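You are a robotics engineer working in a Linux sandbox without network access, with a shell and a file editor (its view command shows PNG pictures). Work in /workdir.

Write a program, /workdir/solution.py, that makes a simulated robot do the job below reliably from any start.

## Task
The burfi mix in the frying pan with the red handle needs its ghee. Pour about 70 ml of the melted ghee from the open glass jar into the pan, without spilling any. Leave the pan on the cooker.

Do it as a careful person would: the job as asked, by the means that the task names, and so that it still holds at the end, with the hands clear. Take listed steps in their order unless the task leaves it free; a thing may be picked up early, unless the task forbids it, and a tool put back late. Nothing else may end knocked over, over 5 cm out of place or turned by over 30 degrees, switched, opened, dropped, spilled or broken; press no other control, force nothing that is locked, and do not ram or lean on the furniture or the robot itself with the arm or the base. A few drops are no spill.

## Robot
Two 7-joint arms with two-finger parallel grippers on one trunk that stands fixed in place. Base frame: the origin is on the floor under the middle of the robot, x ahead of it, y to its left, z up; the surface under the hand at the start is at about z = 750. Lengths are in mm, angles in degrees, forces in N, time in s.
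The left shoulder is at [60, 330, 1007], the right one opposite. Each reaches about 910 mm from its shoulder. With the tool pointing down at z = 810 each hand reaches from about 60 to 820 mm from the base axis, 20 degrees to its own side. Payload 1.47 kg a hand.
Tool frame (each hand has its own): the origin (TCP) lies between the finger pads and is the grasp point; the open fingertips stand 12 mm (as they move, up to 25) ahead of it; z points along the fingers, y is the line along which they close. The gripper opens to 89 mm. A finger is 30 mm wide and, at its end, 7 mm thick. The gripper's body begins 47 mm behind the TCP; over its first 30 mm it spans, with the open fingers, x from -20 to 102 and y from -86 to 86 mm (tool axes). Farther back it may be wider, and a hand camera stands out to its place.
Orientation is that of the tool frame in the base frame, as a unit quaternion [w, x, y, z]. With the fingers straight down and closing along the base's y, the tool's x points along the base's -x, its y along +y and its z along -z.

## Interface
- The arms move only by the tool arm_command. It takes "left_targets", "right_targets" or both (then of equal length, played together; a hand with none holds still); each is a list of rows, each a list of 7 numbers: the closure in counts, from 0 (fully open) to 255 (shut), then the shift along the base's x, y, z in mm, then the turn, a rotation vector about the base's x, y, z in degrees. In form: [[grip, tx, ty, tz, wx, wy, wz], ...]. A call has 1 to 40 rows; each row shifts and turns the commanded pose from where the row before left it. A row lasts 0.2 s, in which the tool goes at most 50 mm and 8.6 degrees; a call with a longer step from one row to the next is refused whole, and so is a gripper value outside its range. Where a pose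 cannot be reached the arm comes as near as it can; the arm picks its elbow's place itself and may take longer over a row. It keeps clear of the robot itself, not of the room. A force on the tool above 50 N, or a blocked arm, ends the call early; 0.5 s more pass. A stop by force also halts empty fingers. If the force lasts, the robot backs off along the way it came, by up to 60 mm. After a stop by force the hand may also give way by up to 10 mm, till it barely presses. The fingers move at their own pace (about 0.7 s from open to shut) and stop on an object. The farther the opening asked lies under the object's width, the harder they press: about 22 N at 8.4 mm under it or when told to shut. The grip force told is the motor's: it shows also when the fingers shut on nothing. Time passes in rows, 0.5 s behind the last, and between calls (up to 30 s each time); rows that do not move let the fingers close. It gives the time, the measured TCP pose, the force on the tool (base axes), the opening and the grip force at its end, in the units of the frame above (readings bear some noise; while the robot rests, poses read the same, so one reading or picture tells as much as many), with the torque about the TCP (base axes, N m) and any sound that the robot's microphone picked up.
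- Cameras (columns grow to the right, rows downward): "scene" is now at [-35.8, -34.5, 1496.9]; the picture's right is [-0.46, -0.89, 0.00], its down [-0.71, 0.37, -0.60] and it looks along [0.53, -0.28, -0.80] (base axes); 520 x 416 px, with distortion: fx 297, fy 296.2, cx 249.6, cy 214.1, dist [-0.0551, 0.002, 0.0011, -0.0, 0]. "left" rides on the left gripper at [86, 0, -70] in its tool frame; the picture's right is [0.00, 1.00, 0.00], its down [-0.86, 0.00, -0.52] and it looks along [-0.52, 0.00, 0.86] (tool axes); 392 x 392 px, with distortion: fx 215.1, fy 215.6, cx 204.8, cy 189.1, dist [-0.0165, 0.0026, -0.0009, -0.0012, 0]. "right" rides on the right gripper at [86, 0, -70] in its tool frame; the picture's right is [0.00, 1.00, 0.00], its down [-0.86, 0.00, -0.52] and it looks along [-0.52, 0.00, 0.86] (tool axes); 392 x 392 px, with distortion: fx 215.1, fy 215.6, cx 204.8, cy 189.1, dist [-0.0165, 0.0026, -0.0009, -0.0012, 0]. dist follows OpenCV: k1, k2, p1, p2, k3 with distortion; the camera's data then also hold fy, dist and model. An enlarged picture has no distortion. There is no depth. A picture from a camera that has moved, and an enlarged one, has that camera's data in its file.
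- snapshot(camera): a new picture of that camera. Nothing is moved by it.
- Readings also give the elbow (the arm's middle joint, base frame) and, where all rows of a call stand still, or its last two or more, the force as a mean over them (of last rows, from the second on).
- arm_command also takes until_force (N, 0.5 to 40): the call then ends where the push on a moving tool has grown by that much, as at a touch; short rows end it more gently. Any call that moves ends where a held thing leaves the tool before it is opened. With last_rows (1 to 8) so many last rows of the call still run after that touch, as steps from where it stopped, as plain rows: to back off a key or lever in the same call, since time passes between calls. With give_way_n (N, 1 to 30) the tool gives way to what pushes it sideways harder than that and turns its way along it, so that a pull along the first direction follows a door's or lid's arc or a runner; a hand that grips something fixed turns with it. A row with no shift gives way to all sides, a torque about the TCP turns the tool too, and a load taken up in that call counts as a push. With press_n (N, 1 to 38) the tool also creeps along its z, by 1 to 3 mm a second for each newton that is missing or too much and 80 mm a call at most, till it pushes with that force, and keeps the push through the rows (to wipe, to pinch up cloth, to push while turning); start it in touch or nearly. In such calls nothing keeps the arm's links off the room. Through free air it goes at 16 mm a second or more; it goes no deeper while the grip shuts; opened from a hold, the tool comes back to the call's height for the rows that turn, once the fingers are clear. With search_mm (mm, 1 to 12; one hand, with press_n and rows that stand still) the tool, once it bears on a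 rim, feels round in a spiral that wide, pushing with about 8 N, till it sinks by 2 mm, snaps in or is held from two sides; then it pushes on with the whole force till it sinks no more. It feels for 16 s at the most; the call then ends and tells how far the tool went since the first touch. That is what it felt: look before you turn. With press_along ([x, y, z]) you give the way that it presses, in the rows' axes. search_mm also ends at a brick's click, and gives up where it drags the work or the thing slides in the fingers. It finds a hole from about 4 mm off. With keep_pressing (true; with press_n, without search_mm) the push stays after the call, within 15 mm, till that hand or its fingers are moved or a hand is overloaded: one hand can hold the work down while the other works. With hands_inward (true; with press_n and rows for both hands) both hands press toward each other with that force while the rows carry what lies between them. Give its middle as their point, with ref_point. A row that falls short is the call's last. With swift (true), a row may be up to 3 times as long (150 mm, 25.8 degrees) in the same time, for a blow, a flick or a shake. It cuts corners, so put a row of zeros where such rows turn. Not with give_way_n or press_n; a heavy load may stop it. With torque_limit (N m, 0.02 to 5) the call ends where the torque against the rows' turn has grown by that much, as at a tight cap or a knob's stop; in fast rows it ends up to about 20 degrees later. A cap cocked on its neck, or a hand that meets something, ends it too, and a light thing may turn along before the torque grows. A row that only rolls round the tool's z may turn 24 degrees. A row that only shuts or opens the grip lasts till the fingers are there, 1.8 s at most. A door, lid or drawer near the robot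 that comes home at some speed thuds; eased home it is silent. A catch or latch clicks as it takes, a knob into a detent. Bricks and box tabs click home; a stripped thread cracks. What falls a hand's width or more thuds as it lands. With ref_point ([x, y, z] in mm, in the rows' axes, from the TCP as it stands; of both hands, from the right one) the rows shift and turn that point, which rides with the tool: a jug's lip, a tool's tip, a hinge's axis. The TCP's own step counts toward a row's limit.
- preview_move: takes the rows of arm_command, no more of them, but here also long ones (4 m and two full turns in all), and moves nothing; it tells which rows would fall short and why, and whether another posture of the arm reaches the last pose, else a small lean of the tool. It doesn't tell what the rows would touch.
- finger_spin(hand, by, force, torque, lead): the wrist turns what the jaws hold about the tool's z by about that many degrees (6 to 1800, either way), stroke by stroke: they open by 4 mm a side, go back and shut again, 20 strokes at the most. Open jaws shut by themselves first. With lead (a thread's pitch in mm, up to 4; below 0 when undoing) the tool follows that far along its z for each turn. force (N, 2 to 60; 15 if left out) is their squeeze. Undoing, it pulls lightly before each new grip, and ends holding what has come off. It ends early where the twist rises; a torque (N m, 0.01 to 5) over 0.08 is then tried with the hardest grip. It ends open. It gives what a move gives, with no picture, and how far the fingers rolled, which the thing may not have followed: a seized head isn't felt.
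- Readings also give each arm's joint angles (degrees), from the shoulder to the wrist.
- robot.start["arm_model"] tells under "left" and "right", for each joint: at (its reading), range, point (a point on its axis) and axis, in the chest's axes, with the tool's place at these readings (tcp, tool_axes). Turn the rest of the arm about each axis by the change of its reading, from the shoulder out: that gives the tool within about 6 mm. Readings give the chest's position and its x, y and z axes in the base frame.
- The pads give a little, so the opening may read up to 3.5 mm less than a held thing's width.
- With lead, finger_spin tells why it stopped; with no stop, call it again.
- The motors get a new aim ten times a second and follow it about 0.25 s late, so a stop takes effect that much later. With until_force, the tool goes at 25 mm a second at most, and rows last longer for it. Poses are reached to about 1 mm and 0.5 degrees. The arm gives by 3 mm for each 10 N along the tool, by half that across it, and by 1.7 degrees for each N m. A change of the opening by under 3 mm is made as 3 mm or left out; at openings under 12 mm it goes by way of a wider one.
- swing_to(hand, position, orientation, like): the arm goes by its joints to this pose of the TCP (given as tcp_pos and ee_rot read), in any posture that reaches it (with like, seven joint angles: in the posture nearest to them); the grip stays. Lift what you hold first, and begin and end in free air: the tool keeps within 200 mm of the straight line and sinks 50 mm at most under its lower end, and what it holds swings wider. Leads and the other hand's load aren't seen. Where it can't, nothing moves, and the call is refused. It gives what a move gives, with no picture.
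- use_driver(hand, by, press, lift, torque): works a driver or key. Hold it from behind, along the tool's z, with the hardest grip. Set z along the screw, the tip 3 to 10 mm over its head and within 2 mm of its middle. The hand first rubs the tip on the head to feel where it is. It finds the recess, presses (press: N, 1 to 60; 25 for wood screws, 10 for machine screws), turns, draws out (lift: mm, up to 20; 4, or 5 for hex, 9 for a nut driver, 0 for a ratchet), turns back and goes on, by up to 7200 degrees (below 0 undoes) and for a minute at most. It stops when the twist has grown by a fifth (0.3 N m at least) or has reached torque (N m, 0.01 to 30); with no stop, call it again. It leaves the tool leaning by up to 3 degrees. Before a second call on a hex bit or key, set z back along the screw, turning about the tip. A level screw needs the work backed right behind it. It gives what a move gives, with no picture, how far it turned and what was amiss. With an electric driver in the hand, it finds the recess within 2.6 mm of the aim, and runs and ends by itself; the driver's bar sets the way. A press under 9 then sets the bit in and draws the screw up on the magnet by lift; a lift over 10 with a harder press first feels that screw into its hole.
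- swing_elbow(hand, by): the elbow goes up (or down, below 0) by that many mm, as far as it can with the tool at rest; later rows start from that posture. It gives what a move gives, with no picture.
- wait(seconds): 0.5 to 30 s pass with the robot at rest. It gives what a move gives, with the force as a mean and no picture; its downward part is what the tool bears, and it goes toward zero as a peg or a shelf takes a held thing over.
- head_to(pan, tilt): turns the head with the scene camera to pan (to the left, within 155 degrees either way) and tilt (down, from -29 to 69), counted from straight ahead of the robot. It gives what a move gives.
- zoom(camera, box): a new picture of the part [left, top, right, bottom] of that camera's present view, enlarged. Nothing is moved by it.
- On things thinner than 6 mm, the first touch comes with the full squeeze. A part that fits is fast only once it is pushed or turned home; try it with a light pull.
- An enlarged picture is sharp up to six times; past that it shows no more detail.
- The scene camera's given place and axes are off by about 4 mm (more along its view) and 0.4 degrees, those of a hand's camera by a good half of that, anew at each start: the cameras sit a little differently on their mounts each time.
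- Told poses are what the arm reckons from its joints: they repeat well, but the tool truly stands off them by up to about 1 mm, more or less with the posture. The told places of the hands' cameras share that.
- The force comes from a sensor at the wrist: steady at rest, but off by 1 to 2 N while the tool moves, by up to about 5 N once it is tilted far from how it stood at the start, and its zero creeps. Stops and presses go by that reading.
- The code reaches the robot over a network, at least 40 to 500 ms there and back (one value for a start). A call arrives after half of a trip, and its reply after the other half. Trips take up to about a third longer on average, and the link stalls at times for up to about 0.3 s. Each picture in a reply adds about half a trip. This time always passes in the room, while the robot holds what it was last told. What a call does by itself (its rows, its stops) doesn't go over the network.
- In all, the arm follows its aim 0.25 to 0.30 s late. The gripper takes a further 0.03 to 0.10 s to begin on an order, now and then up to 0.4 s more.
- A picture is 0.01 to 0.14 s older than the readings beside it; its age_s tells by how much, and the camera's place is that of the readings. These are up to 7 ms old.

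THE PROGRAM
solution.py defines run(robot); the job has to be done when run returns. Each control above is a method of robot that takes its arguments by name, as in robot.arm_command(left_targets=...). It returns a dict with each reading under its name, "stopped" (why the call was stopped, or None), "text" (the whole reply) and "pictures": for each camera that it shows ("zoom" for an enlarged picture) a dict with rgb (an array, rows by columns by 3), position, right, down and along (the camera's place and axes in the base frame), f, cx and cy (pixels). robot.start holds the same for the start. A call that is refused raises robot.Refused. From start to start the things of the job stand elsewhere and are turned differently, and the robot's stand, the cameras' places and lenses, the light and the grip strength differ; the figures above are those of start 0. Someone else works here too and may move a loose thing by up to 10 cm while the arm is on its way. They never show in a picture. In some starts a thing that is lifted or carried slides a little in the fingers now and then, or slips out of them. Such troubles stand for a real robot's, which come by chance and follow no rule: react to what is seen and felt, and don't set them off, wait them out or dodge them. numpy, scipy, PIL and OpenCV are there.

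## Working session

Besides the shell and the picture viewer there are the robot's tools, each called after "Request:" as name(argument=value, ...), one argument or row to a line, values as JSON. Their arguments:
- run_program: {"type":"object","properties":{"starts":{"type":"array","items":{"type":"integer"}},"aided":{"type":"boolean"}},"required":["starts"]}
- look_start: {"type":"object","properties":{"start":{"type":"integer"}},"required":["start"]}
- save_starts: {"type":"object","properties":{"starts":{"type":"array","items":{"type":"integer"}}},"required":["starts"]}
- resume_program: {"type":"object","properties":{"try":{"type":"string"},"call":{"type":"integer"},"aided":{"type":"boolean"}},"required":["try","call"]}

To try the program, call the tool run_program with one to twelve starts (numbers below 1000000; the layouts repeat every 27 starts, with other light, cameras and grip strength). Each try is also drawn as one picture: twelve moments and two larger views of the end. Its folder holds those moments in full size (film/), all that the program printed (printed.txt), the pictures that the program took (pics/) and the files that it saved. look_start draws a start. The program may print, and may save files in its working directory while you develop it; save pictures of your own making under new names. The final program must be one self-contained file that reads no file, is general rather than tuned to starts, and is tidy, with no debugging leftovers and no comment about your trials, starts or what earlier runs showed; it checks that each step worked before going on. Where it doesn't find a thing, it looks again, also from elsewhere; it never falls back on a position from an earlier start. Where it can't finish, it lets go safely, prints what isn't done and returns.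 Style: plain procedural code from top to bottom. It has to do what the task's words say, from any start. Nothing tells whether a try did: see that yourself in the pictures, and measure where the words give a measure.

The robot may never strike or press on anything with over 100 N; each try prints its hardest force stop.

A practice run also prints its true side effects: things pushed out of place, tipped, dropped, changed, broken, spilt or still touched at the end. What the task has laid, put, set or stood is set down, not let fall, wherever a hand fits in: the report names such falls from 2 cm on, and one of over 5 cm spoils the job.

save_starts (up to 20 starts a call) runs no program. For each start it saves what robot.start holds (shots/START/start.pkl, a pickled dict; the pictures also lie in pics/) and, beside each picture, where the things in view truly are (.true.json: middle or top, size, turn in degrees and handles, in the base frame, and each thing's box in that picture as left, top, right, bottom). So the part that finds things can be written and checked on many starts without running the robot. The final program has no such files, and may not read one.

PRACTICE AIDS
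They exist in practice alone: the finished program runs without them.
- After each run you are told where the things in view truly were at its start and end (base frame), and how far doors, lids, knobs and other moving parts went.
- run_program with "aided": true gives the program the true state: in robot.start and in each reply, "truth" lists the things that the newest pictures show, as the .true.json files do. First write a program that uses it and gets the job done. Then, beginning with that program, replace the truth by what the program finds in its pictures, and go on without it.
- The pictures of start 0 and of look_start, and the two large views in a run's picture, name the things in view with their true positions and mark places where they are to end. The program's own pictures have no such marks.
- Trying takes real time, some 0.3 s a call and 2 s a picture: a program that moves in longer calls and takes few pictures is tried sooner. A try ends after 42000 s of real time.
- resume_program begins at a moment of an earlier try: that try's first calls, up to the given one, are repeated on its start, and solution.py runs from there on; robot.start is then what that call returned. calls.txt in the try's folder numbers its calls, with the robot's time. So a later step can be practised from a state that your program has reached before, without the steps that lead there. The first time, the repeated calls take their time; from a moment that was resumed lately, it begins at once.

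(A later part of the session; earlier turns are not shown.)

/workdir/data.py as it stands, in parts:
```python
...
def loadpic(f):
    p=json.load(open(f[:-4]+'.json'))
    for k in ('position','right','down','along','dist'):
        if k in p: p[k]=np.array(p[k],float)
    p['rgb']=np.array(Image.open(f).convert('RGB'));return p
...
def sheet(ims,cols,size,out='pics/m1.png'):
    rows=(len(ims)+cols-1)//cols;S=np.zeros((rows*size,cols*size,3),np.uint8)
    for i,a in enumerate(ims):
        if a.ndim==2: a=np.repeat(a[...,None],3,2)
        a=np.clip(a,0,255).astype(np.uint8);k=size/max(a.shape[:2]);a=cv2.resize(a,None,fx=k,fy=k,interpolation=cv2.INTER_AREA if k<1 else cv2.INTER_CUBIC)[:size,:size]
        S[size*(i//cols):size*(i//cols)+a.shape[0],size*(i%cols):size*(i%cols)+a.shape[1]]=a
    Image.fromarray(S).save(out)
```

View /workdir/pics/m1.png

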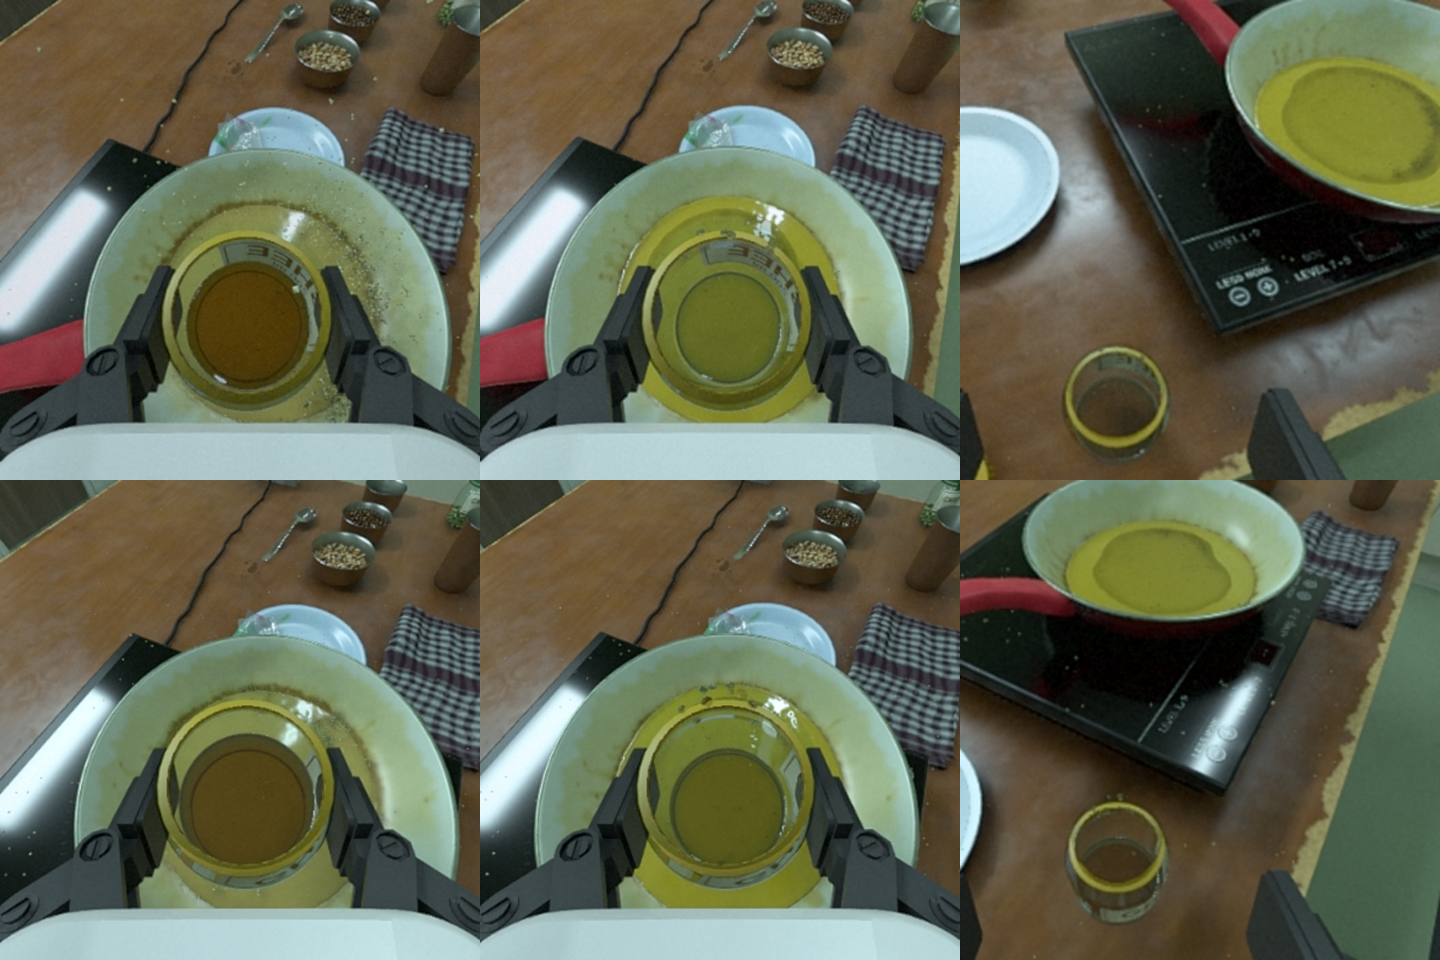

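```bash
cd /workdir && ls && wc -l src/*.py && cat src/a_head.py && cat src/d_job.py
```

```text
data.py
dev.py
dry.py
ends.py
exp.py
final_v1.py
fitpan.py
fitpan2.py
fitring.py
kin.py
lib.py
mock.py
mont.py
pics
plot.py
runs
shots
showdev.py
showfit.py
showlog.py
slide.py
solution.py
speck.py
src
start0
summ.py
t1.py
t2.py
t3.py
t4.py
t5.py
tck.py
thand.py
tik.py
tlev.py
tlev2.py
tlev3.py
tring.py
tscene.py
tside.py
watch.py
   75 src/a_head.py
  183 src/b_see.py
  100 src/c_move.py
  312 src/d_job.py
  670 total
"""Pour about 70 ml of ghee from the open jar into the frying pan, then put the jar back.

The right hand takes the jar from the side, so that its camera looks down through the mouth.
The size of the liquid's disc in that view gives the level, and the level gives the tilt at
which just the dose runs out. Lengths are in mm, angles in degrees, volumes in ml.
A pose is a pair of a position and a rotation. The jar's own pose is that of the yellow ring
on its neck, with z along its axis and x toward the side that pours.
"""
import cv2
import numpy as np
from scipy.ndimage import binary_opening, gaussian_filter, gaussian_filter1d, label, white_tophat
from scipy.signal import fftconvolve
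from scipy.spatial.distance import cdist
from scipy.spatial.transform import Rotation

DOSE = 70.0
DOSE_MARGIN = 8.0
TABLE_Z = 750.0

# The jar, with heights counted from its foot.
JAR_RADIUS = 34.0
JAR_HEIGHT = 98.0
FLOOR_HEIGHT = 3.7
SHOULDER_HEIGHT = 66.0
NECK_HEIGHT = 79.0
BORE_RADIUS = 31.5
NECK_RADIUS = 23.5
RING_HEIGHT = 83.0
RING_RADIUS = 27.3
RING_OUTER_RADIUS = 28.85
ML_PER_MM = np.pi * BORE_RADIUS ** 2 / 1000
LIP_HEAD = 3.2  # how deep the ghee stands over the lip when the flow has died down
UPRIGHT_LEANS = (-1.3, 0.4)  # the meniscus makes an upright jar seem to lean by up to this much

# The pan and the cooker.
PAN_RADIUS = 131.0
RIM_Z = TABLE_Z + 107
HANDLE_Z = TABLE_Z + 132
COOKER_Z = TABLE_Z + 62

# The hand and its ways.
OPEN, SHUT = 0, 255
ROW_TIME = 0.2
GRASP_PITCH = 31.0
GRASP_HEIGHT = 53.0
PALM_MARGIN = 5.5  # how far the TCP stays short of the jar's axis
STANDOFF = 70.0
HOVER = 90.0
RING_Z = TABLE_Z + RING_HEIGHT
CARRY_RING_Z = RING_Z + 170
POUR_HEADINGS = (-65, -55, -75, -45, -30)
POUR_RATE = 6.0
HOLD_TIME = 3.0
LIP_CLEARANCE = 33.0
FOOT_CLEARANCE = 13.0
RIGHT_SHOULDER = np.array([60.0, -330.0])
LEFT_PARK = np.array([330.0, 520.0, 1150.0])
READY_POSITION = np.array([380.0, -100.0, 1050.0])
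READY_POSTURE = [65, 10, 0, 130, -50, 65, 140]
SEARCH_SPOTS = [(x, y) for x in (330, 570) for y in (60, -180, 300, -420)]
# Half of the open hand's outline from above: ahead of the jar's axis, and to its side.
HAND_OUTLINE = [(24, 45), (24, 58), (0, 66), (-25, 78), (-50, 88), (-80, 88), (-110, 88), (-140, 88)]

# The least share of a circle that has to show as an edge.
PAN_SCORE = 0.2
RING_SCORE = 0.3
SURFACE_SCORE = 0.25

UP = np.array([0.0, 0.0, 1.0])
AROUND = np.linspace(0, 2 * np.pi, 120, endpoint=False)
SPOKES = np.column_stack([np.cos(AROUND), np.sin(AROUND), np.zeros_like(AROUND)])


class Trouble(Exception):
    """A step did not work."""


# ---------------------------------------------------------------- the steps of the job

def search_table(robot, find, height, reach):
    """Look over the table piece by piece, with the head's camera and then with the hand's."""
    for camera in ("scene", "right"):
        for spot in SEARCH_SPOTS:
            point = np.array([*spot, height], float)
            found = find(close_up(robot, camera, point, reach + 35), point, reach)
            if found is not None:
                return found
    return None


def survey(robot):
    """The pan's middle, the jar's ring, and points of all that stands tall near the jar."""
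    pan = jar = None
    for look in range(3):
        picture = snapshot(robot, "scene")
        seen = find_pan(picture, np.mean(SEARCH_SPOTS, axis=0), 400)
        if pan is None and seen is not None and len(find_red_handle(picture, seen)) > 10:
            pan = seen
            obstacles = np.vstack([pan + PAN_RADIUS * SPOKES, find_red_handle(picture, pan),
                                   find_cooker(picture, pan)])
        if jar is None:
            jar = search_table(robot, find_jar, RING_Z, 150)
        if pan is not None and jar is not None:
            return pan, jar, obstacles
        state = swing_to_ready(robot)
        robot.head_to(pan=-20 * look, tilt=55)
        if look:
            move(robot, state, [(READY_POSITION + [0, -250, 50], hand_pose(state)[1])], OPEN)
    raise Trouble("the pan with the red handle was not found" if pan is None else "the jar was not found")


def grasp_poses(jar, heading):
    """The hand hovering, standing off, and around the jar."""
    turn = tool_turn(heading, GRASP_PITCH)
    grasp = np.array([*jar[:2], TABLE_Z + GRASP_HEIGHT]) - turn.apply([0, 0, PALM_MARGIN])
    standoff = grasp - turn.apply([0, 0, STANDOFF]), turn
    return [raised(standoff, HOVER), standoff, (grasp, turn)]


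def choose_heading(robot, state, jar, obstacles, ruled_out):
    """A way to the jar that keeps clear of the cooker and the pan, and that the arm can follow."""
    outward = jar[:2] - RIGHT_SHOULDER
    easiest = np.degrees(np.arctan2(outward[1], outward[0])) - 65
    outline = np.array([(ahead, side * across, 0) for ahead, across in HAND_OUTLINE for side in (-1, 1)])

    def merit(heading):
        hand = jar + jar_turn(heading).apply(outline)
        return min(cdist(hand[:, :2], obstacles[:, :2]).min(), 30) - 0.15 * abs(heading - easiest)

    for heading in sorted(range(-60, 51, 5), key=merit, reverse=True):
        if all(abs(heading - other) > 5 for other in ruled_out):
            poses = grasp_poses(jar, heading)
            if in_reach(robot, state, poses + [raised(poses[-1], CARRY_RING_Z - RING_Z)], OPEN):
                return heading
    raise Trouble("the jar stands where the hand cannot take it")


def reach_for_jar(robot, state, jar, heading):
    """Put the open hand around the jar in stages, looking after each.

    Gives the last sighting of the jar, or None, and whether the hand is around it.
    """
    for stage, allowed in enumerate((25, 25, 9)):
        guard = {"until_force": 6} if stage else {}
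        state = move(robot, state, [grasp_poses(jar, heading)[stage]], OPEN, **guard)
        seen = find_jar(snapshot(robot, "right"), jar, 130)
        if seen is None or np.linalg.norm(seen - jar) > allowed:
            return seen, False
        if stage and np.linalg.norm(seen - jar) > 2.5:
            state = move(robot, state, [grasp_poses(seen, heading)[stage]], OPEN, until_force=6)
        jar = seen
    return jar, True


def pick_up_jar(robot, hold, jar, obstacles):
    """Take the jar and lift it. Notes in hold its pose in the tool's frame, and where it stood."""
    state = swing_to_ready(robot)
    ruled_out = []
    for _ in range(8):
        if jar is None:
            state = swing_to_ready(robot)
            jar = search_table(robot, find_jar, RING_Z, 150)
            if jar is None:
                raise Trouble("the jar is no longer to be seen standing on the table")
        heading = choose_heading(robot, state, jar, obstacles, ruled_out)
        try:
            jar, around = reach_for_jar(robot, state, jar, heading)
        except Trouble:
            ruled_out.append(heading)
            around = False
        if around:
            state = set_grip(robot, SHUT)
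            ring = find_held_ring(close_up(robot, "right", jar, 45), jar)
            if holds_jar(state) and ring is not None:
                position, turn = hand_pose(state)
                hold.update(ring=turn.inv().apply(ring - position), turn=turn.inv() * jar_turn(heading),
                            home=(ring, jar_turn(heading)))
                lifted = raised((position, turn), CARRY_RING_Z - RING_Z)
                state = play(robot, rows_along((position, turn), [lifted], SHUT, 80.0, 30.0))
                if holds_jar(state):
                    return state
        state = withdraw(robot)
    raise Trouble("the jar could not be taken")


def jar_pose(state, hold):
    position, turn = hand_pose(state)
    return position + turn.apply(hold["ring"]), turn * hold["turn"]


def hand_for(hold, pose):
    """The hand's pose that puts the held jar in this pose."""
    turn = pose[1] * hold["turn"].inv()
    return pose[0] - turn.apply(hold["ring"]), turn


def pouring_pose(pan, heading, tilt):
    """The jar with its lip over the pan's middle, as low as its foot allows above the rim."""
    turn, angle = jar_turn(heading, tilt), np.radians(tilt)
    lip_z = RIM_Z + max(LIP_CLEARANCE, FOOT_CLEARANCE + JAR_HEIGHT * np.cos(angle) + 9 * np.sin(angle))
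    return np.array([*pan[:2], lip_z]) - turn.apply([NECK_RADIUS + 2, 0, JAR_HEIGHT - RING_HEIGHT]), turn


def pouring_path(hold, pan, heading, tilts):
    return [hand_for(hold, pouring_pose(pan, heading, tilt)) for tilt in tilts]


def carrying_path(state, hold, goal):
    """Poses of the hand that right the jar and take it up, level across, and down to goal."""
    ring, turn = jar_pose(state, hold)
    upright = jar_turn(turn.as_euler("ZXY", degrees=True)[0])
    way = [(np.array([*ring[:2], CARRY_RING_Z]), upright), (np.array([*goal[0][:2], CARRY_RING_Z]), goal[1]), goal]
    return [hand_for(hold, pose) for pose in way]


def bring_over_pan(robot, state, hold, pan):
    """Hold the jar upright over the pan where it now stands. Gives the state, the pan and the heading."""
    for _ in range(5):
        for heading in POUR_HEADINGS:
            path = carrying_path(state, hold, pouring_pose(pan, heading, 0))
            if in_reach(robot, state, path + pouring_path(hold, pan, heading, range(20, 101, 20)), SHUT):
                break
        else:
            raise Trouble("the arm cannot tilt the jar over the pan")
        state = move(robot, state, path[:2], SHUT)
        seen = find_pan(snapshot(robot, "right"), pan, 130)
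        if seen is None:
            seen = find_pan(snapshot(robot, "scene"), pan, 200)
        if seen is None:
            back = path[1][0] - jar_turn(heading).apply([120, 0, -30]), path[1][1]
            state = move(robot, state, [back], SHUT)
            seen = find_pan(snapshot(robot, "right"), pan, 200)
            pan = pan if seen is None else seen
        elif np.linalg.norm(seen - pan) < 25:
            return move(robot, state, pouring_path(hold, seen, heading, [0]), SHUT), seen, heading
        else:
            pan = seen
    raise Trouble("the pan is no longer to be seen")


def fetch_jar(robot, hold, jar, pan, obstacles):
    """Pick the jar up and bring it over the pan; look for it anew if it is lost on the way."""
    for _ in range(3):
        state = pick_up_jar(robot, hold, jar, obstacles)
        try:
            return bring_over_pan(robot, state, hold, pan)
        except Trouble:
            if holds_jar(read_state(robot)):
                raise
            withdraw(robot)
            jar = None
    raise Trouble("the jar keeps slipping out of the hand")


def look_into_jar(robot, state, hold):
    """The ml in the upright jar, or None. Also notes in hold how the jar has slid and turned."""
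    if not holds_jar(state):
        raise Trouble("the jar has slipped out of the hand")
    position, turn = hand_pose(state)
    expected, lean = jar_pose(state, hold)
    picture = close_up(robot, "right", expected - 12 * UP, 42)
    ring = find_held_ring(picture, expected)
    if ring is None:
        return None
    hold["ring"] = turn.inv().apply(ring - position)
    surface = find_surface(picture, ring)
    if surface is None:
        return None
    forward, _, up = lean.inv().apply(ring - surface)
    turned = np.degrees(np.arctan2(forward, up))
    hold["turn"] = hold["turn"] * jar_turn(0, turned - np.clip(turned, *UPRIGHT_LEANS))
    return (RING_HEIGHT - np.hypot(forward, up) - FLOOR_HEIGHT) * ML_PER_MM


def measure_ghee(robot, state, hold, pan, heading):
    """Look into the jar from slightly different places until three looks agree."""
    readings = []
    for aside in (0, 12, -12, 6, -6, 18, -18, 0):
        position, turn = pouring_path(hold, pan, heading, [0])[0]
        state = move(robot, state, [(position + turn.apply([0, aside, 0]), turn)], SHUT, speed=40.0)
        volume = look_into_jar(robot, state, hold)
        if volume is not None and volume > DOSE - DOSE_MARGIN:
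            readings.append(volume)
            alike = [other for other in readings if abs(other - volume) < 5]
            if len(alike) >= 3:
                return state, np.mean(alike)
    raise Trouble("no sure reading of the level shows enough ghee in the jar")


def kept_at(tilt):
    """The ml that stay in the jar at this tilt."""
    heights = np.arange(FLOOR_HEIGHT + 1.5, JAR_HEIGHT)
    radii = np.interp(heights, [SHOULDER_HEIGHT, NECK_HEIGHT], [BORE_RADIUS, NECK_RADIUS])
    weir = JAR_HEIGHT if tilt < 90 else NECK_HEIGHT
    angle = np.radians(tilt)
    chord = NECK_RADIUS - (LIP_HEAD + (weir - heights) * np.cos(angle)) / np.sin(angle)
    chord = np.clip(chord / radii, -1, 1)
    return np.sum(radii ** 2 * (np.arccos(chord) - chord * np.sqrt(1 - chord ** 2))) / 1000


def tilt_that_keeps(volume):
    tilts = np.arange(108.0, 30.0, -0.5)
    return float(np.interp(volume, [kept_at(tilt) for tilt in tilts], tilts))


def tip_and_return(robot, state, hold, pan, heading, before, after):
    """Tilt briskly to the brink, slowly on till after ml stay, let it run out, and right the jar."""
    brink, last = tilt_that_keeps(before) - 6, tilt_that_keeps(after)
    rising = pouring_path(hold, pan, heading, np.linspace(0, brink, 5))
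    flowing = pouring_path(hold, pan, heading, np.linspace(brink, last, 4)[1:])
    state = move(robot, state, rising, SHUT, rate=25.0)
    rows = rows_along(hand_pose(state), flowing, SHUT, 50.0, POUR_RATE)
    state = play(robot, rows + [[SHUT, 0, 0, 0, 0, 0, 0]] * round(HOLD_TIME / ROW_TIME))
    check_arrival(state, flowing[-1])
    return move(robot, state, pouring_path(hold, pan, heading, np.linspace(last, 0, 5)[1:]), SHUT, rate=38.0)


def pour_dose(robot, state, hold, pan, heading):
    """Pour the dose, read the level again, and add to it if it is short. Gives the ml poured."""
    state, full = measure_ghee(robot, state, hold, pan, heading)
    left, aim = full, full - DOSE
    for _ in range(3):
        seen = find_pan(snapshot(robot, "right"), pan, 130)
        if seen is None or np.linalg.norm(seen - pan) > 20:
            state, pan, heading = bring_over_pan(robot, state, hold, pan if seen is None else seen)
        state = tip_and_return(robot, state, hold, pan, heading, left, aim)
        for _ in range(3):
            left = look_into_jar(robot, state, hold)
            if left is not None:
                break
            state = move(robot, state, [raised(hand_pose(state), 10)], SHUT, speed=40.0)
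        else:
            raise Trouble("the level could not be read after the pour")
        if full - left > DOSE - DOSE_MARGIN:
            break
        aim -= 0.3 * (DOSE - (full - left))
    return full - left


def set_down(robot, hold):
    """Carry the jar to where it stood, and lower it till it is felt and seen to be down."""
    home = hold["home"]
    for _ in range(4):
        state = read_state(robot)
        if not holds_jar(state):
            return
        if np.linalg.norm(jar_pose(state, hold)[0] - home[0]) > 50:
            path = carrying_path(state, hold, raised(home, 40))
            state = play(robot, rows_along(hand_pose(state), path, SHUT, 200.0, 30.0))
            if np.linalg.norm(hand_pose(state)[0] - path[-1][0]) > 10:
                continue
        rows = rows_along(hand_pose(state), [hand_for(hold, raised(home, -12))], SHUT, 25.0, 10.0)
        state = play(robot, rows, until_force=3.5)
        ring = find_held_ring(close_up(robot, "right", home[0], 45), home[0])
        if state["stopped"] and (ring is None or ring[2] < home[0][2] + 6):
            return
    if jar_pose(state, hold)[0][2] > home[0][2] + 35:
        raise Trouble("it cannot be brought down to the table, so the hand keeps hold of it")


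def put_back(robot, hold):
    set_down(robot, hold)
    withdraw(robot)
    place = hold["home"][0]
    for camera in ("right", "scene"):
        seen = find_jar(snapshot(robot, camera), place, 130)
        if seen is not None and np.linalg.norm(seen - place) < 40:
            return
    raise Trouble("it is not seen standing there")


def run(robot):
    hold = {}
    try:
        park_left_arm(robot)
        pan, jar, obstacles = survey(robot)
        state, pan, heading = fetch_jar(robot, hold, jar, pan, obstacles)
        poured = pour_dose(robot, state, hold, pan, heading)
        verdict = "Poured" if abs(poured - DOSE) <= DOSE_MARGIN else "Not done as asked: poured"
        print(f"{verdict} about {poured:.0f} ml of ghee into the pan.")
    except (Trouble, robot.Refused) as trouble:
        print(f"Not done: the dose of ghee is not in the pan for certain; {trouble}.")
    try:
        if hold:
            put_back(robot, hold)
    except (Trouble, robot.Refused) as trouble:
        print(f"Not done: the jar is not back in its place; {trouble}.")
```

```bash
cd /workdir && cat src/c_move.py && cat exp.py
```

```text
# ---------------------------------------------------------------- moving

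def tool_turn(heading, pitch):
    """Fingers pointing along heading and by pitch below level, with the camera on top."""
    return Rotation.from_euler("ZYZ", [heading, 90 + pitch, 180], degrees=True)


def jar_turn(heading, tilt=0.0):
    """A jar that leans by tilt toward heading."""
    return Rotation.from_euler("ZY", [heading, tilt], degrees=True)


def hand_pose(state, hand="right"):
    return np.array(state[f"{hand}_tcp_pos"]), Rotation.from_quat(np.roll(state[f"{hand}_ee_rot"], -1))


def raised(pose, height):
    return pose[0] + height * UP, pose[1]


def rows_along(pose, path, grip, speed, rate):
    """Rows from pose through the poses of path, within speed (mm/s) and rate (degrees/s)."""
    rows = []
    for goal in path:
        shift, turn = goal[0] - pose[0], (goal[1] * pose[1].inv()).as_rotvec(degrees=True)
        seconds = max(np.linalg.norm(shift) / speed, np.linalg.norm(turn) / rate)
        count = max(1, int(np.ceil(seconds / ROW_TIME - 0.05)))
        rows += [[grip, *(np.concatenate([shift, turn]) / count).tolist()]] * count
        pose = goal
    return rows


def play(robot, rows, hand="right", **options):
    for first in range(0, len(rows), 40):
        state = robot.arm_command(**{f"{hand}_targets": rows[first:first + 40]}, **options)
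        if state["stopped"]:
            break
    return state


def check_arrival(state, goal, hand="right"):
    position, turn = hand_pose(state, hand)
    if state["stopped"]:
        raise Trouble(f"the arm was {state['stopped']}")
    if np.linalg.norm(position - goal[0]) > 6 or np.degrees((turn * goal[1].inv()).magnitude()) > 2:
        raise Trouble(f"the {hand} hand did not get to {goal[0].round()}")


def move(robot, state, path, grip, speed=150.0, rate=30.0, **options):
    """Take the right hand through the poses of path, and make sure that it got there."""
    state = play(robot, rows_along(hand_pose(state), path, grip, speed, rate), **options)
    check_arrival(state, path[-1])
    return state


def in_reach(robot, state, path, grip):
    rows = rows_along(hand_pose(state), path, grip, 400.0, 50.0)
    return "fall short" not in robot.preview_move(right_targets=rows)["text"]


def set_grip(robot, grip):
    return robot.arm_command(right_targets=[[grip, 0, 0, 0, 0, 0, 0]])


def read_state(robot):
    return robot.wait(seconds=0.5)


def holds_jar(state):
    return abs(state["right_opening"] - (2 * JAR_RADIUS - 2)) < 5 and state["right_grasp_force"] > 8


def park_left_arm(robot):
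    start = hand_pose(robot.start, "left")
    goal = LEFT_PARK, start[1]
    check_arrival(play(robot, rows_along(start, [goal], OPEN, 200.0, 30.0), "left"), goal, "left")


def swing_to_ready(robot):
    """Bring the empty right hand high over the table, in the posture that the job needs."""
    turn = tool_turn(-20, 50)
    state = robot.swing_to(hand="right", position=READY_POSITION.tolist(),
                           orientation=np.roll(turn.as_quat(), 1).tolist(), like=READY_POSTURE)
    check_arrival(state, (READY_POSITION, turn))
    return state


def withdraw(robot):
    """Back the empty hand away from whatever is between its fingers, and lift it clear."""
    state = read_state(robot)
    position, turn = hand_pose(state)
    clear_z = TABLE_Z + JAR_HEIGHT + 80
    if position[2] < TABLE_Z + JAR_HEIGHT + 20:
        state = set_grip(robot, OPEN)
        back = max(0.0, min(STANDOFF, 2 * (TABLE_Z + GRASP_HEIGHT + 40 - position[2])))
        position = position - turn.apply([0, 0, back])
    path = [(position, turn), (np.array([*position[:2], max(position[2], clear_z)]), turn)]
    return play(robot, rows_along(hand_pose(state), path, OPEN, 100.0, 30.0))
import pickle,sys
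# usage: exp.py "2:A=1,B=2" ...  -> writes solution.py (dev build)
cases={}
for a in sys.argv[1:]:
    n,_,k=a.partition(':');s=pickle.load(open(f'shots/{n}/start.pkl','rb'))
    cases[tuple(round(v) for v in s['right_tcp_pos']+s['left_tcp_pos']+[s['pictures']['scene']['f']*10])]=eval('dict(%s)'%k)
src=''.join(open('src/%s.py'%n).read() for n in('a_head','b_see','c_move','d_job'))+open('dev.py').read()
src+='''
CASES=%r
WAIT=0;CAL=0;SHORT=0;DRY=0
def setup(robot):
    global tip_and_return
    s=robot.start;key=np.array(s['right_tcp_pos']+s['left_tcp_pos']+[s['pictures']['scene']['f']*10])
    if CASES:
        best=min(CASES,key=lambda k:np.linalg.norm(key-k))
        if np.linalg.norm(key-best)<3: globals().update(CASES[best]);print(CASES[best])
    plain=tip_and_return
    def tip_and_return(robot,state,hold,pan,heading,before,after):
        global SHORT,DOSE
        if DRY:
            DOSE=0;return state
        after+=SHORT;SHORT=0
        if not CAL: return plain(robot,state,hold,pan,heading,before,after)
        spot=np.array([*CAL,pan[2]])
        state=move(robot,state,pouring_path(hold,spot,heading,[0]),SHUT)
        state=plain(robot,state,hold,spot,heading,before,after)
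        return move(robot,state,pouring_path(hold,pan,heading,[0]),SHUT)
    if WATCH:
        global put_back
        inner=tip_and_return
        def tip_and_return(robot,state,hold,pan,heading,before,after):
            state=inner(robot,state,hold,pan,heading,before,after)
            back=np.array([*pan[:2],CARRY_RING_Z+20])-jar_turn(heading).apply([150,0,0]),jar_turn(heading)
            state=move(robot,state,carrying_path(state,hold,back)[:2],SHUT,speed=200.)
            P=[]
            for k in range(WATCH):
                p=close_up(robot,'right',pan-35*UP,125);P.append((state['clock'],{k:p.get(k) for k in('rgb','position','right','down','along','f','cx','cy')}))
                state=robot.wait(seconds=.5)
            pickle.dump((pan,P),open('w.pkl','wb'))
            raise Trouble('watched')
    if SPECK:
        global survey
        old=survey
        def survey(robot):
            out=old(robot);DEV['pan']=out[0];shoot(robot,'a');return out
SPECK=0;WATCH=0
def shoot(robot,tag):
    t=tool_turn(0,90)
    try: robot.swing_to(hand='right',position=[330,-620,1150],orientation=np.roll(t.as_quat(),1).tolist(),like=robot.start['right_joint angles'])
    except robot.Refused as e: print(e)
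    P=[close_up(robot,'scene',np.array([*DEV['pan'][:2],812])+[dx,dy,0],150) for dx in(-140,140) for dy in(-140,140)]
    pickle.dump((DEV['pan'],[{k:p[k] for k in('rgb','position','right','down','along','f','cx','cy')} for p in P]),open(tag+'.pkl','wb'))
def finish(robot):
    if SPECK: swing_to_ready(robot);shoot(robot,'b')
    for _ in range(WAIT//20): robot.wait(seconds=20)
'''%cases
open('solution.py','w').write(src)
```

```bash
cd /workdir && cat src/b_see.py && cat dev.py && cat data.py && ls runs | tail -20 && ls runs/020_start1005 runs/020_start1005/pics runs/020_start1005/film && cat runs/020_start1005/calls.txt
```

```text
# ---------------------------------------------------------------- pictures

def project(picture, points):
    """Pixels (column, row) of points of the base frame."""
    ray = np.asarray(points, float) - picture["position"]
    depth = np.maximum(ray @ picture["along"], 1.0)
    x, y = ray @ picture["right"] / depth, ray @ picture["down"] / depth
    if picture.get("dist") is not None:
        k1, k2, p1, p2, k3 = picture["dist"]
        r2 = np.minimum(x * x + y * y, 2.5)
        gain = 1 + r2 * (k1 + r2 * (k2 + r2 * k3))
        x, y = (x * gain + 2 * p1 * x * y + p2 * (r2 + 2 * x * x),
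                y * gain + 2 * p2 * x * y + p1 * (r2 + 2 * y * y))
    return np.stack([picture["cx"] + picture["f"] * x,
                     picture["cy"] + picture.get("fy", picture["f"]) * y], axis=-1)


def colours_at(picture, points):
    """Colours at a two-dimensional array of points; not a number where they are out of view."""
    pixels = project(picture, points).astype(np.float32)
    return cv2.remap(picture["rgb"].astype(np.float32), pixels[..., 0], pixels[..., 1],
                     cv2.INTER_LINEAR, borderValue=(np.nan,) * 3)


def level_grid(centre, reach, step):
    """A square of points on the level plane through centre."""
    side = np.arange(-reach, reach + step / 2, step)
    x, y = np.meshgrid(side, side, indexing="ij")
    return centre + np.stack([x, y, np.zeros_like(x)], axis=-1)


def circle_mean(image, radius):
    """For each pixel, the image's mean on the circle of that radius around it."""
    side = np.arange(-int(radius) - 2, int(radius) + 3)
    kernel = np.maximum(1 - abs(np.hypot(*np.meshgrid(side, side)) - radius), 0)
    return fftconvolve(image.astype(float), kernel / kernel.sum(), mode="same")


def yellowness(colours):
    """About 0.6 on the jar's ring and under 0.3 on wood, in bright and in dim light."""
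    red, green, blue = np.moveaxis(colours, -1, 0)
    return (np.minimum(red, green) - blue) / (np.maximum(red, green) + 20)


def radial_step(values, half):
    """Outer minus inner value, half samples to either side along each spoke."""
    padded = np.pad(values, [(0, 0), (half, half)] + [(0, 0)] * (values.ndim - 2), mode="edge")
    return padded[:, 2 * half:] - padded[:, :-2 * half]


def ring_edge(colours):
    """High at the outer edge of a yellow band about 30 samples wide."""
    change = np.tanh(np.linalg.norm(radial_step(np.log(colours + 15), 3), axis=-1) / 0.8)
    yellow = np.clip((yellowness(colours) - 0.25) / 0.2, 0, 1)
    inner_edge = np.max([np.roll(change, width, axis=1) for width in range(24, 38, 2)], axis=0)
    return np.sqrt(change * inner_edge) * np.minimum(np.roll(yellow, 8, axis=1), np.roll(yellow, 18, axis=1))


def ghee_edge(colours):
    """High where the dark liquid inside gives way to a lighter background outside."""
    shade = np.log(colours[..., 0] + colours[..., 1] + 20)
    return np.tanh(np.maximum(radial_step(shade, 6), -0.05) / 0.6)


def rim_edge(colours):
    """High where the pan's pale lining inside gives way to something darker outside."""
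    shade = np.log(colours[..., 1] + 15)
    return np.tanh(np.maximum(-radial_step(shade, 2), -0.1) / 0.4)


def fit_circle(picture, edge, centre, smallest, largest, slack, step):
    """The level circle within slack of centre that has the most edge: centre, radius, score."""
    centre = np.array(centre, float)
    for slack, pitch in ((slack, max(slack / 10, step)), (max(slack / 8, 3 * step), step / 2)):
        pad = int(np.ceil(2 * slack / step)) + 40
        count = int((largest - smallest) / step) + 1
        radii = smallest + step * np.arange(-pad, count + pad)
        field = edge(colours_at(picture, centre + radii[:, None] * SPOKES[:, None]))
        field = gaussian_filter1d(np.nan_to_num(field), max(0.5 * pitch / step, 1.0), axis=1)
        shifts = level_grid(np.zeros(3), slack, pitch).reshape(-1, 3)
        along = shifts @ SPOKES.T
        across2 = (shifts ** 2).sum(axis=1)[:, None] - along ** 2
        offsets = np.rint((along - across2 / (smallest + largest)) / step).astype(int)
        windows = np.lib.stride_tricks.sliding_window_view(field, count, axis=1)
        votes = windows[np.arange(len(SPOKES)), np.clip(offsets + pad, 0, 2 * pad)].mean(axis=1)
        shift, index = np.unravel_index(np.argmax(votes), votes.shape)
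        centre += shifts[shift]
        radius, score = smallest + step * index, float(votes[shift, index])
        if 0 < index < count - 1:
            before, after = votes[shift, index - 1], votes[shift, index + 1]
            radius += step * (after - before) / (2 * (2 * score - before - after) + 1e-9)
        smallest, largest = radius - max(slack / 8, 4 * step), radius + max(slack / 8, 4 * step)
    return centre, radius, score


def at_true_size(picture, centre, radius, true_radius):
    """Where on its line of sight a circle of known size lies."""
    return picture["position"] + (centre - picture["position"]) * true_radius / radius


def through_ring(picture, ring):
    """The picture with everything blanked that is not seen through the jar's mouth."""
    mouth = np.zeros(picture["rgb"].shape[:2], np.uint8)
    outline = project(picture, ring + (NECK_RADIUS + 1) * SPOKES)
    cv2.fillPoly(mouth, [np.rint(outline).astype(np.int32)], 1)
    return {**picture, "rgb": np.where(mouth[..., None] > 0, picture["rgb"], np.nan)}


def snapshot(robot, camera):
    return robot.snapshot(camera=camera)["pictures"][camera]


def close_up(robot, camera, point, reach):
    """An enlarged picture of what lies within reach of point, or the whole view."""
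    picture = snapshot(robot, camera)
    size = np.array(picture["rgb"].shape[1::-1])
    depth = max((point - picture["position"]) @ picture["along"], 1.0)
    half = reach * picture["f"] / depth * size / size[1]
    if (2 * half >= size).any():
        return picture
    middle = np.clip(project(picture, point), half, size - half)
    box = [int(value) for value in (*(middle - half), *(middle + half))]
    return robot.zoom(camera=camera, box=box)["pictures"]["zoom"]


# ---------------------------------------------------------------- finding things

def find_jar(picture, near, reach):
    """The middle of the ring of the jar that stands on the table, or None."""
    grid = level_grid(np.array([*near[:2], RING_Z]), reach + JAR_RADIUS, 1.0)
    yellow = gaussian_filter(np.nan_to_num(yellowness(colours_at(picture, grid))), 0.7)
    thin_lines = white_tophat(yellow, footprint=np.hypot(*np.mgrid[-4:5, -4:5]) < 4.5)
    votes = circle_mean(np.clip((thin_lines - 0.03) / 0.12, 0, 1), RING_RADIUS)
    best = np.unravel_index(np.argmax(votes), votes.shape)
    if votes[best] < 0.55:
        return None
    return fit_circle(picture, ring_edge, grid[best], 26, 32, 3, 0.1)[0]


def find_pan(picture, near, reach):
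    """The middle of the pan's rim, or None."""
    step = 3.0
    grid = level_grid(np.array([*near[:2], RIM_Z]), reach + PAN_RADIUS + 15, step)
    red, green, blue = np.moveaxis(colours_at(picture, grid), -1, 0)
    pale = (green > 0.85 * red) & (green > blue + 4) & (green > 60)
    votes = circle_mean(pale, (PAN_RADIUS - 8) / step) - circle_mean(pale, (PAN_RADIUS + 8) / step)
    best = np.unravel_index(np.argmax(votes), votes.shape)
    centre, _, score = fit_circle(picture, rim_edge, grid[best], PAN_RADIUS - 7, PAN_RADIUS + 7, 15, 1.0)
    return centre if score > PAN_SCORE else None


def find_red_handle(picture, pan):
    """Points of the red handle of the pan; there are none if it does not show."""
    grid = level_grid(np.array([*pan[:2], HANDLE_Z]), 2.3 * PAN_RADIUS, 4.0)
    red, green, blue = np.moveaxis(colours_at(picture, grid), -1, 0)
    is_red = (red > 2.2 * green + 8) & (red > 50) & (blue > 0.75 * green)
    return grid[is_red & (np.linalg.norm(grid - pan, axis=-1) > PAN_RADIUS)]


def find_cooker(picture, pan):
    """Points of the cooker's top: the dark block that the pan stands on."""
    grid = level_grid(np.array([*pan[:2], COOKER_Z]), 3 * PAN_RADIUS, 5.0)
    colours = np.stack([colours_at(picture, grid - drop * UP) for drop in (0, COOKER_Z - TABLE_Z)])
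    red, green, blue = np.moveaxis(colours, -1, 0)
    wood = (red > 1.2 * green) & (green > 1.25 * blue) & (green > 20)
    solid = ((green < 70) & ~wood).all(axis=0)
    solid |= np.linalg.norm((grid - pan)[..., :2], axis=-1) < PAN_RADIUS - 20
    labels, _ = label(binary_opening(solid, np.ones((3, 3))))
    return grid[labels == labels[len(grid) // 2, len(grid) // 2]]


def find_held_ring(picture, near):
    """The middle of the ring of the jar in the hand, or None."""
    centre, radius, score = fit_circle(picture, ring_edge, near, 22, 35, 12, 0.1)
    return at_true_size(picture, centre, radius, RING_OUTER_RADIUS) if score > RING_SCORE else None


def find_surface(picture, ring):
    """The middle of the ghee's surface, seen through the mouth against a light ground, or None."""
    centre, radius, score = fit_circle(through_ring(picture, ring), ghee_edge, ring - 55 * UP, 26, 41, 7, 0.1)
    return at_true_size(picture, centre, radius, BORE_RADIUS) if score > SURFACE_SCORE else None


import pickle, traceback
DEV = {"log": []}
class Spy:
    def __init__(self, robot):
        self.r, self.start, self.Refused = robot, robot.start, robot.Refused
    def __getattr__(self, name):
        def call(**kw):
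            out = getattr(self.r, name)(**kw)
            DEV["clock"] = out.get("clock", DEV.get("clock"))
            DEV["log"].append((name, kw, {k: v for k, v in out.items() if k != "pictures"}))
            return out
        return call
def spy(name):
    f = globals()[name]
    def g(*a, **k):
        try: out = f(*a, **k)
        except Trouble as t:
            DEV["log"].append(("!" + name, DEV.get("clock"), str(t))); raise
        DEV["log"].append(("=" + name, DEV.get("clock"), out[1:] if name in ("measure_ghee", "bring_over_pan") else None if name in ("tip_and_return", "move", "survey", "pick_up_jar") else out))
        return out
    globals()[name] = g
_run = run
def run(robot):
    setup(robot)
    for n in ("find_jar", "find_pan", "find_held_ring", "find_surface", "choose_heading", "look_into_jar", "measure_ghee", "tip_and_return", "bring_over_pan", "move", "tilt_that_keeps", "put_back", "pick_up_jar"): spy(n)
    try:
        _run(Spy(robot)); finish(Spy(robot))
    except Exception: print(traceback.format_exc()[-500:])
    finally: pickle.dump(DEV["log"], open("dev.pkl", "wb"))
def finish(robot): pass
from lib import *
import pickle, glob
from PIL import Image
from scipy.ndimage import map_coordinates, gaussian_filter
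def loadpic(f):
    p=json.load(open(f[:-4]+'.json'))
    for k in ('position','right','down','along','dist'):
        if k in p: p[k]=np.array(p[k],float)
    p['rgb']=np.array(Image.open(f).convert('RGB'));return p
def shot(i):
    s=pickle.load(open(f'shots/{i}/start.pkl','rb'));T={}
    for c in ['scene','left','right']:
        for t in json.load(open(f'shots/{i}/pics/000_{c}.true.json'))['things']: T.setdefault(t['name'],t)
    return s,T
def circ(c,r,n=72):
    a=np.linspace(0,2*np.pi,n,endpoint=False)
    return np.asarray(c,float)+r*np.stack([np.cos(a),np.sin(a),0*a],1)
def log(run):
    L=pickle.load(open(f'runs/{run}/log.pkl','rb'));return {t:(s,p) for t,s,p in L}
def sheet(ims,cols,size,out='pics/m1.png'):
    rows=(len(ims)+cols-1)//cols;S=np.zeros((rows*size,cols*size,3),np.uint8)
    for i,a in enumerate(ims):
        if a.ndim==2: a=np.repeat(a[...,None],3,2)
        a=np.clip(a,0,255).astype(np.uint8);k=size/max(a.shape[:2]);a=cv2.resize(a,None,fx=k,fy=k,interpolation=cv2.INTER_AREA if k<1 else cv2.INTER_CUBIC)[:size,:size]
        S[size*(i//cols):size*(i//cols)+a.shape[0],size*(i%cols):size*(i%cols)+a.shape[1]]=a
    Image.fromarray(S).save(out)
017_start2
017_start29
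017_start7
018_start11
019_start11
019_start14
019_start16
019_start22
019_start23
019_start25
019_start3
019_start9
020_start1003
020_start1004
020_start1005
020_start1007
020_start1009
020_start1011
020_start1012
020_start1014
runs/020_start1005:
calls.txt
dev.pkl
film
film.png
pics
printed.txt
solution.py

runs/020_start1005/film:
00_0s.png
01_3s.png
02_4s.png
03_19s.png
04_26s.png
05_34s.png
06_40s.png
07_49s.png
08_57s.png
09_70s.png
10_76s.png
11_77s.png

runs/020_start1005/pics:
000_left.json
000_left.png
000_right.json
000_right.png
000_scene.json
000_scene.png
002_scene.json
002_scene.png
003_scene.json
003_scene.png
004_zoom.json
004_zoom.png
009_right.json
009_right.png
012_right.json
012_right.png
014_right.json
014_right.png
017_right.json
017_right.png
018_zoom.json
018_zoom.png
023_right.json
023_right.png
026_right.json
026_right.png
027_zoom.json
027_zoom.png
030_right.json
030_right.png
031_zoom.json
031_zoom.png
033_right.json
033_right.png
034_zoom.json
034_zoom.png
035_right.json
035_right.png
041_right.json
041_right.png
042_zoom.json
042_zoom.png
048_right.json
048_right.png
049_zoom.json
049_zoom.png
054_right.json
054_right.png
1 3.0 s arm_command
2 3.4 s snapshot
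3 4.0 s snapshot
4 4.5 s zoom
5 10.7 s swing_to
6 11.1 s preview_move
7 14.0 s arm_command
8 14.4 s snapshot
9 19.2 s arm_command
10 19.5 s snapshot
11 23.6 s arm_command
12 24.0 s snapshot
13 26.4 s arm_command
14 26.7 s snapshot
15 27.3 s zoom
16 30.7 s arm_command
17 31.1 s preview_move
18 34.4 s arm_command
19 34.8 s snapshot
20 36.3 s arm_command
21 37.5 s arm_command
22 37.8 s snapshot
23 38.4 s zoom
24 40.2 s arm_command
25 40.5 s snapshot
26 41.1 s zoom
27 43.1 s arm_command
28 43.5 s snapshot
29 44.1 s zoom
30 44.7 s snapshot
31 49.2 s arm_command
32 57.4 s arm_command
33 60.7 s arm_command
34 61.1 s snapshot
35 61.7 s zoom
36 63.3 s wait
37 67.1 s arm_command
38 69.6 s arm_command
39 70.0 s snapshot
40 70.6 s zoom
41 72.2 s wait
42 73.5 s arm_command
43 75.9 s arm_command
44 76.2 s snapshot
```

```bash
cd /workdir && python3 -c "
from data import *
ims=[]
for r in ('020_start1005','020_start1011'):
    fs=sorted(glob.glob(f'runs/{r}/pics/*_right.png'));print(fs)
    for f in fs[4:10]:
        a=loadpic(f)['rgb'].copy();a=cv2.resize(a,None,fx=1.3,fy=1.3,interpolation=cv2.INTER_CUBIC);cv2.putText(a,r[-4:]+' '+f[-13:-10],(5,20),0,.7,(255,255,0),2);ims.append(a)
sheet(ims,4,490)
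"; cat runs/020_start1011/calls.txt | tr '\n' ';'
```

```text
['runs/020_start1005/pics/000_right.png', 'runs/020_start1005/pics/009_right.png', 'runs/020_start1005/pics/012_right.png', 'runs/020_start1005/pics/014_right.png', 'runs/020_start1005/pics/017_right.png', 'runs/020_start1005/pics/023_right.png', 'runs/020_start1005/pics/026_right.png', 'runs/020_start1005/pics/030_right.png', 'runs/020_start1005/pics/033_right.png', 'runs/020_start1005/pics/035_right.png', 'runs/020_start1005/pics/041_right.png', 'runs/020_start1005/pics/048_right.png', 'runs/020_start1005/pics/054_right.png']
['runs/020_start1011/pics/000_right.png', 'runs/020_start1011/pics/009_right.png', 'runs/020_start1011/pics/012_right.png', 'runs/020_start1011/pics/014_right.png', 'runs/020_start1011/pics/017_right.png', 'runs/020_start1011/pics/023_right.png', 'runs/020_start1011/pics/026_right.png', 'runs/020_start1011/pics/029_right.png', 'runs/020_start1011/pics/033_right.png', 'runs/020_start1011/pics/035_right.png', 'runs/020_start1011/pics/041_right.png', 'runs/020_start1011/pics/048_right.png', 'runs/020_start1011/pics/054_right.png']
1 3.5 s arm_command;2 3.7 s snapshot;3 4.1 s snapshot;4 4.5 s zoom;5 10.3 s swing_to;6 10.6 s preview_move;7 13.5 s arm_command;8 13.7 s snapshot;9 18.3 s arm_command;10 18.6 s snapshot;11 22.3 s arm_command;12 22.5 s snapshot;13 24.6 s arm_command;14 24.9 s snapshot;15 25.3 s zoom;16 28.5 s arm_command;17 28.7 s preview_move;18 31.7 s arm_command;19 32.0 s snapshot;20 33.3 s arm_command;21 34.4 s arm_command;22 34.6 s snapshot;23 35.0 s zoom;24 36.4 s arm_command;25 36.6 s snapshot;26 37.0 s zoom;27 38.6 s arm_command;28 38.9 s snapshot;29 39.5 s zoom;30 40.0 s snapshot;31 44.4 s arm_command;32 51.8 s arm_command;33 55.1 s arm_command;34 55.4 s snapshot;35 55.7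 s zoom;36 57.2 s wait;37 60.6 s arm_command;38 63.5 s arm_command;39 63.8 s snapshot;40 64.2 s zoom;41 65.6 s wait;42 67.0 s arm_command;43 69.6 s arm_command;44 69.9 s snapshot;
```

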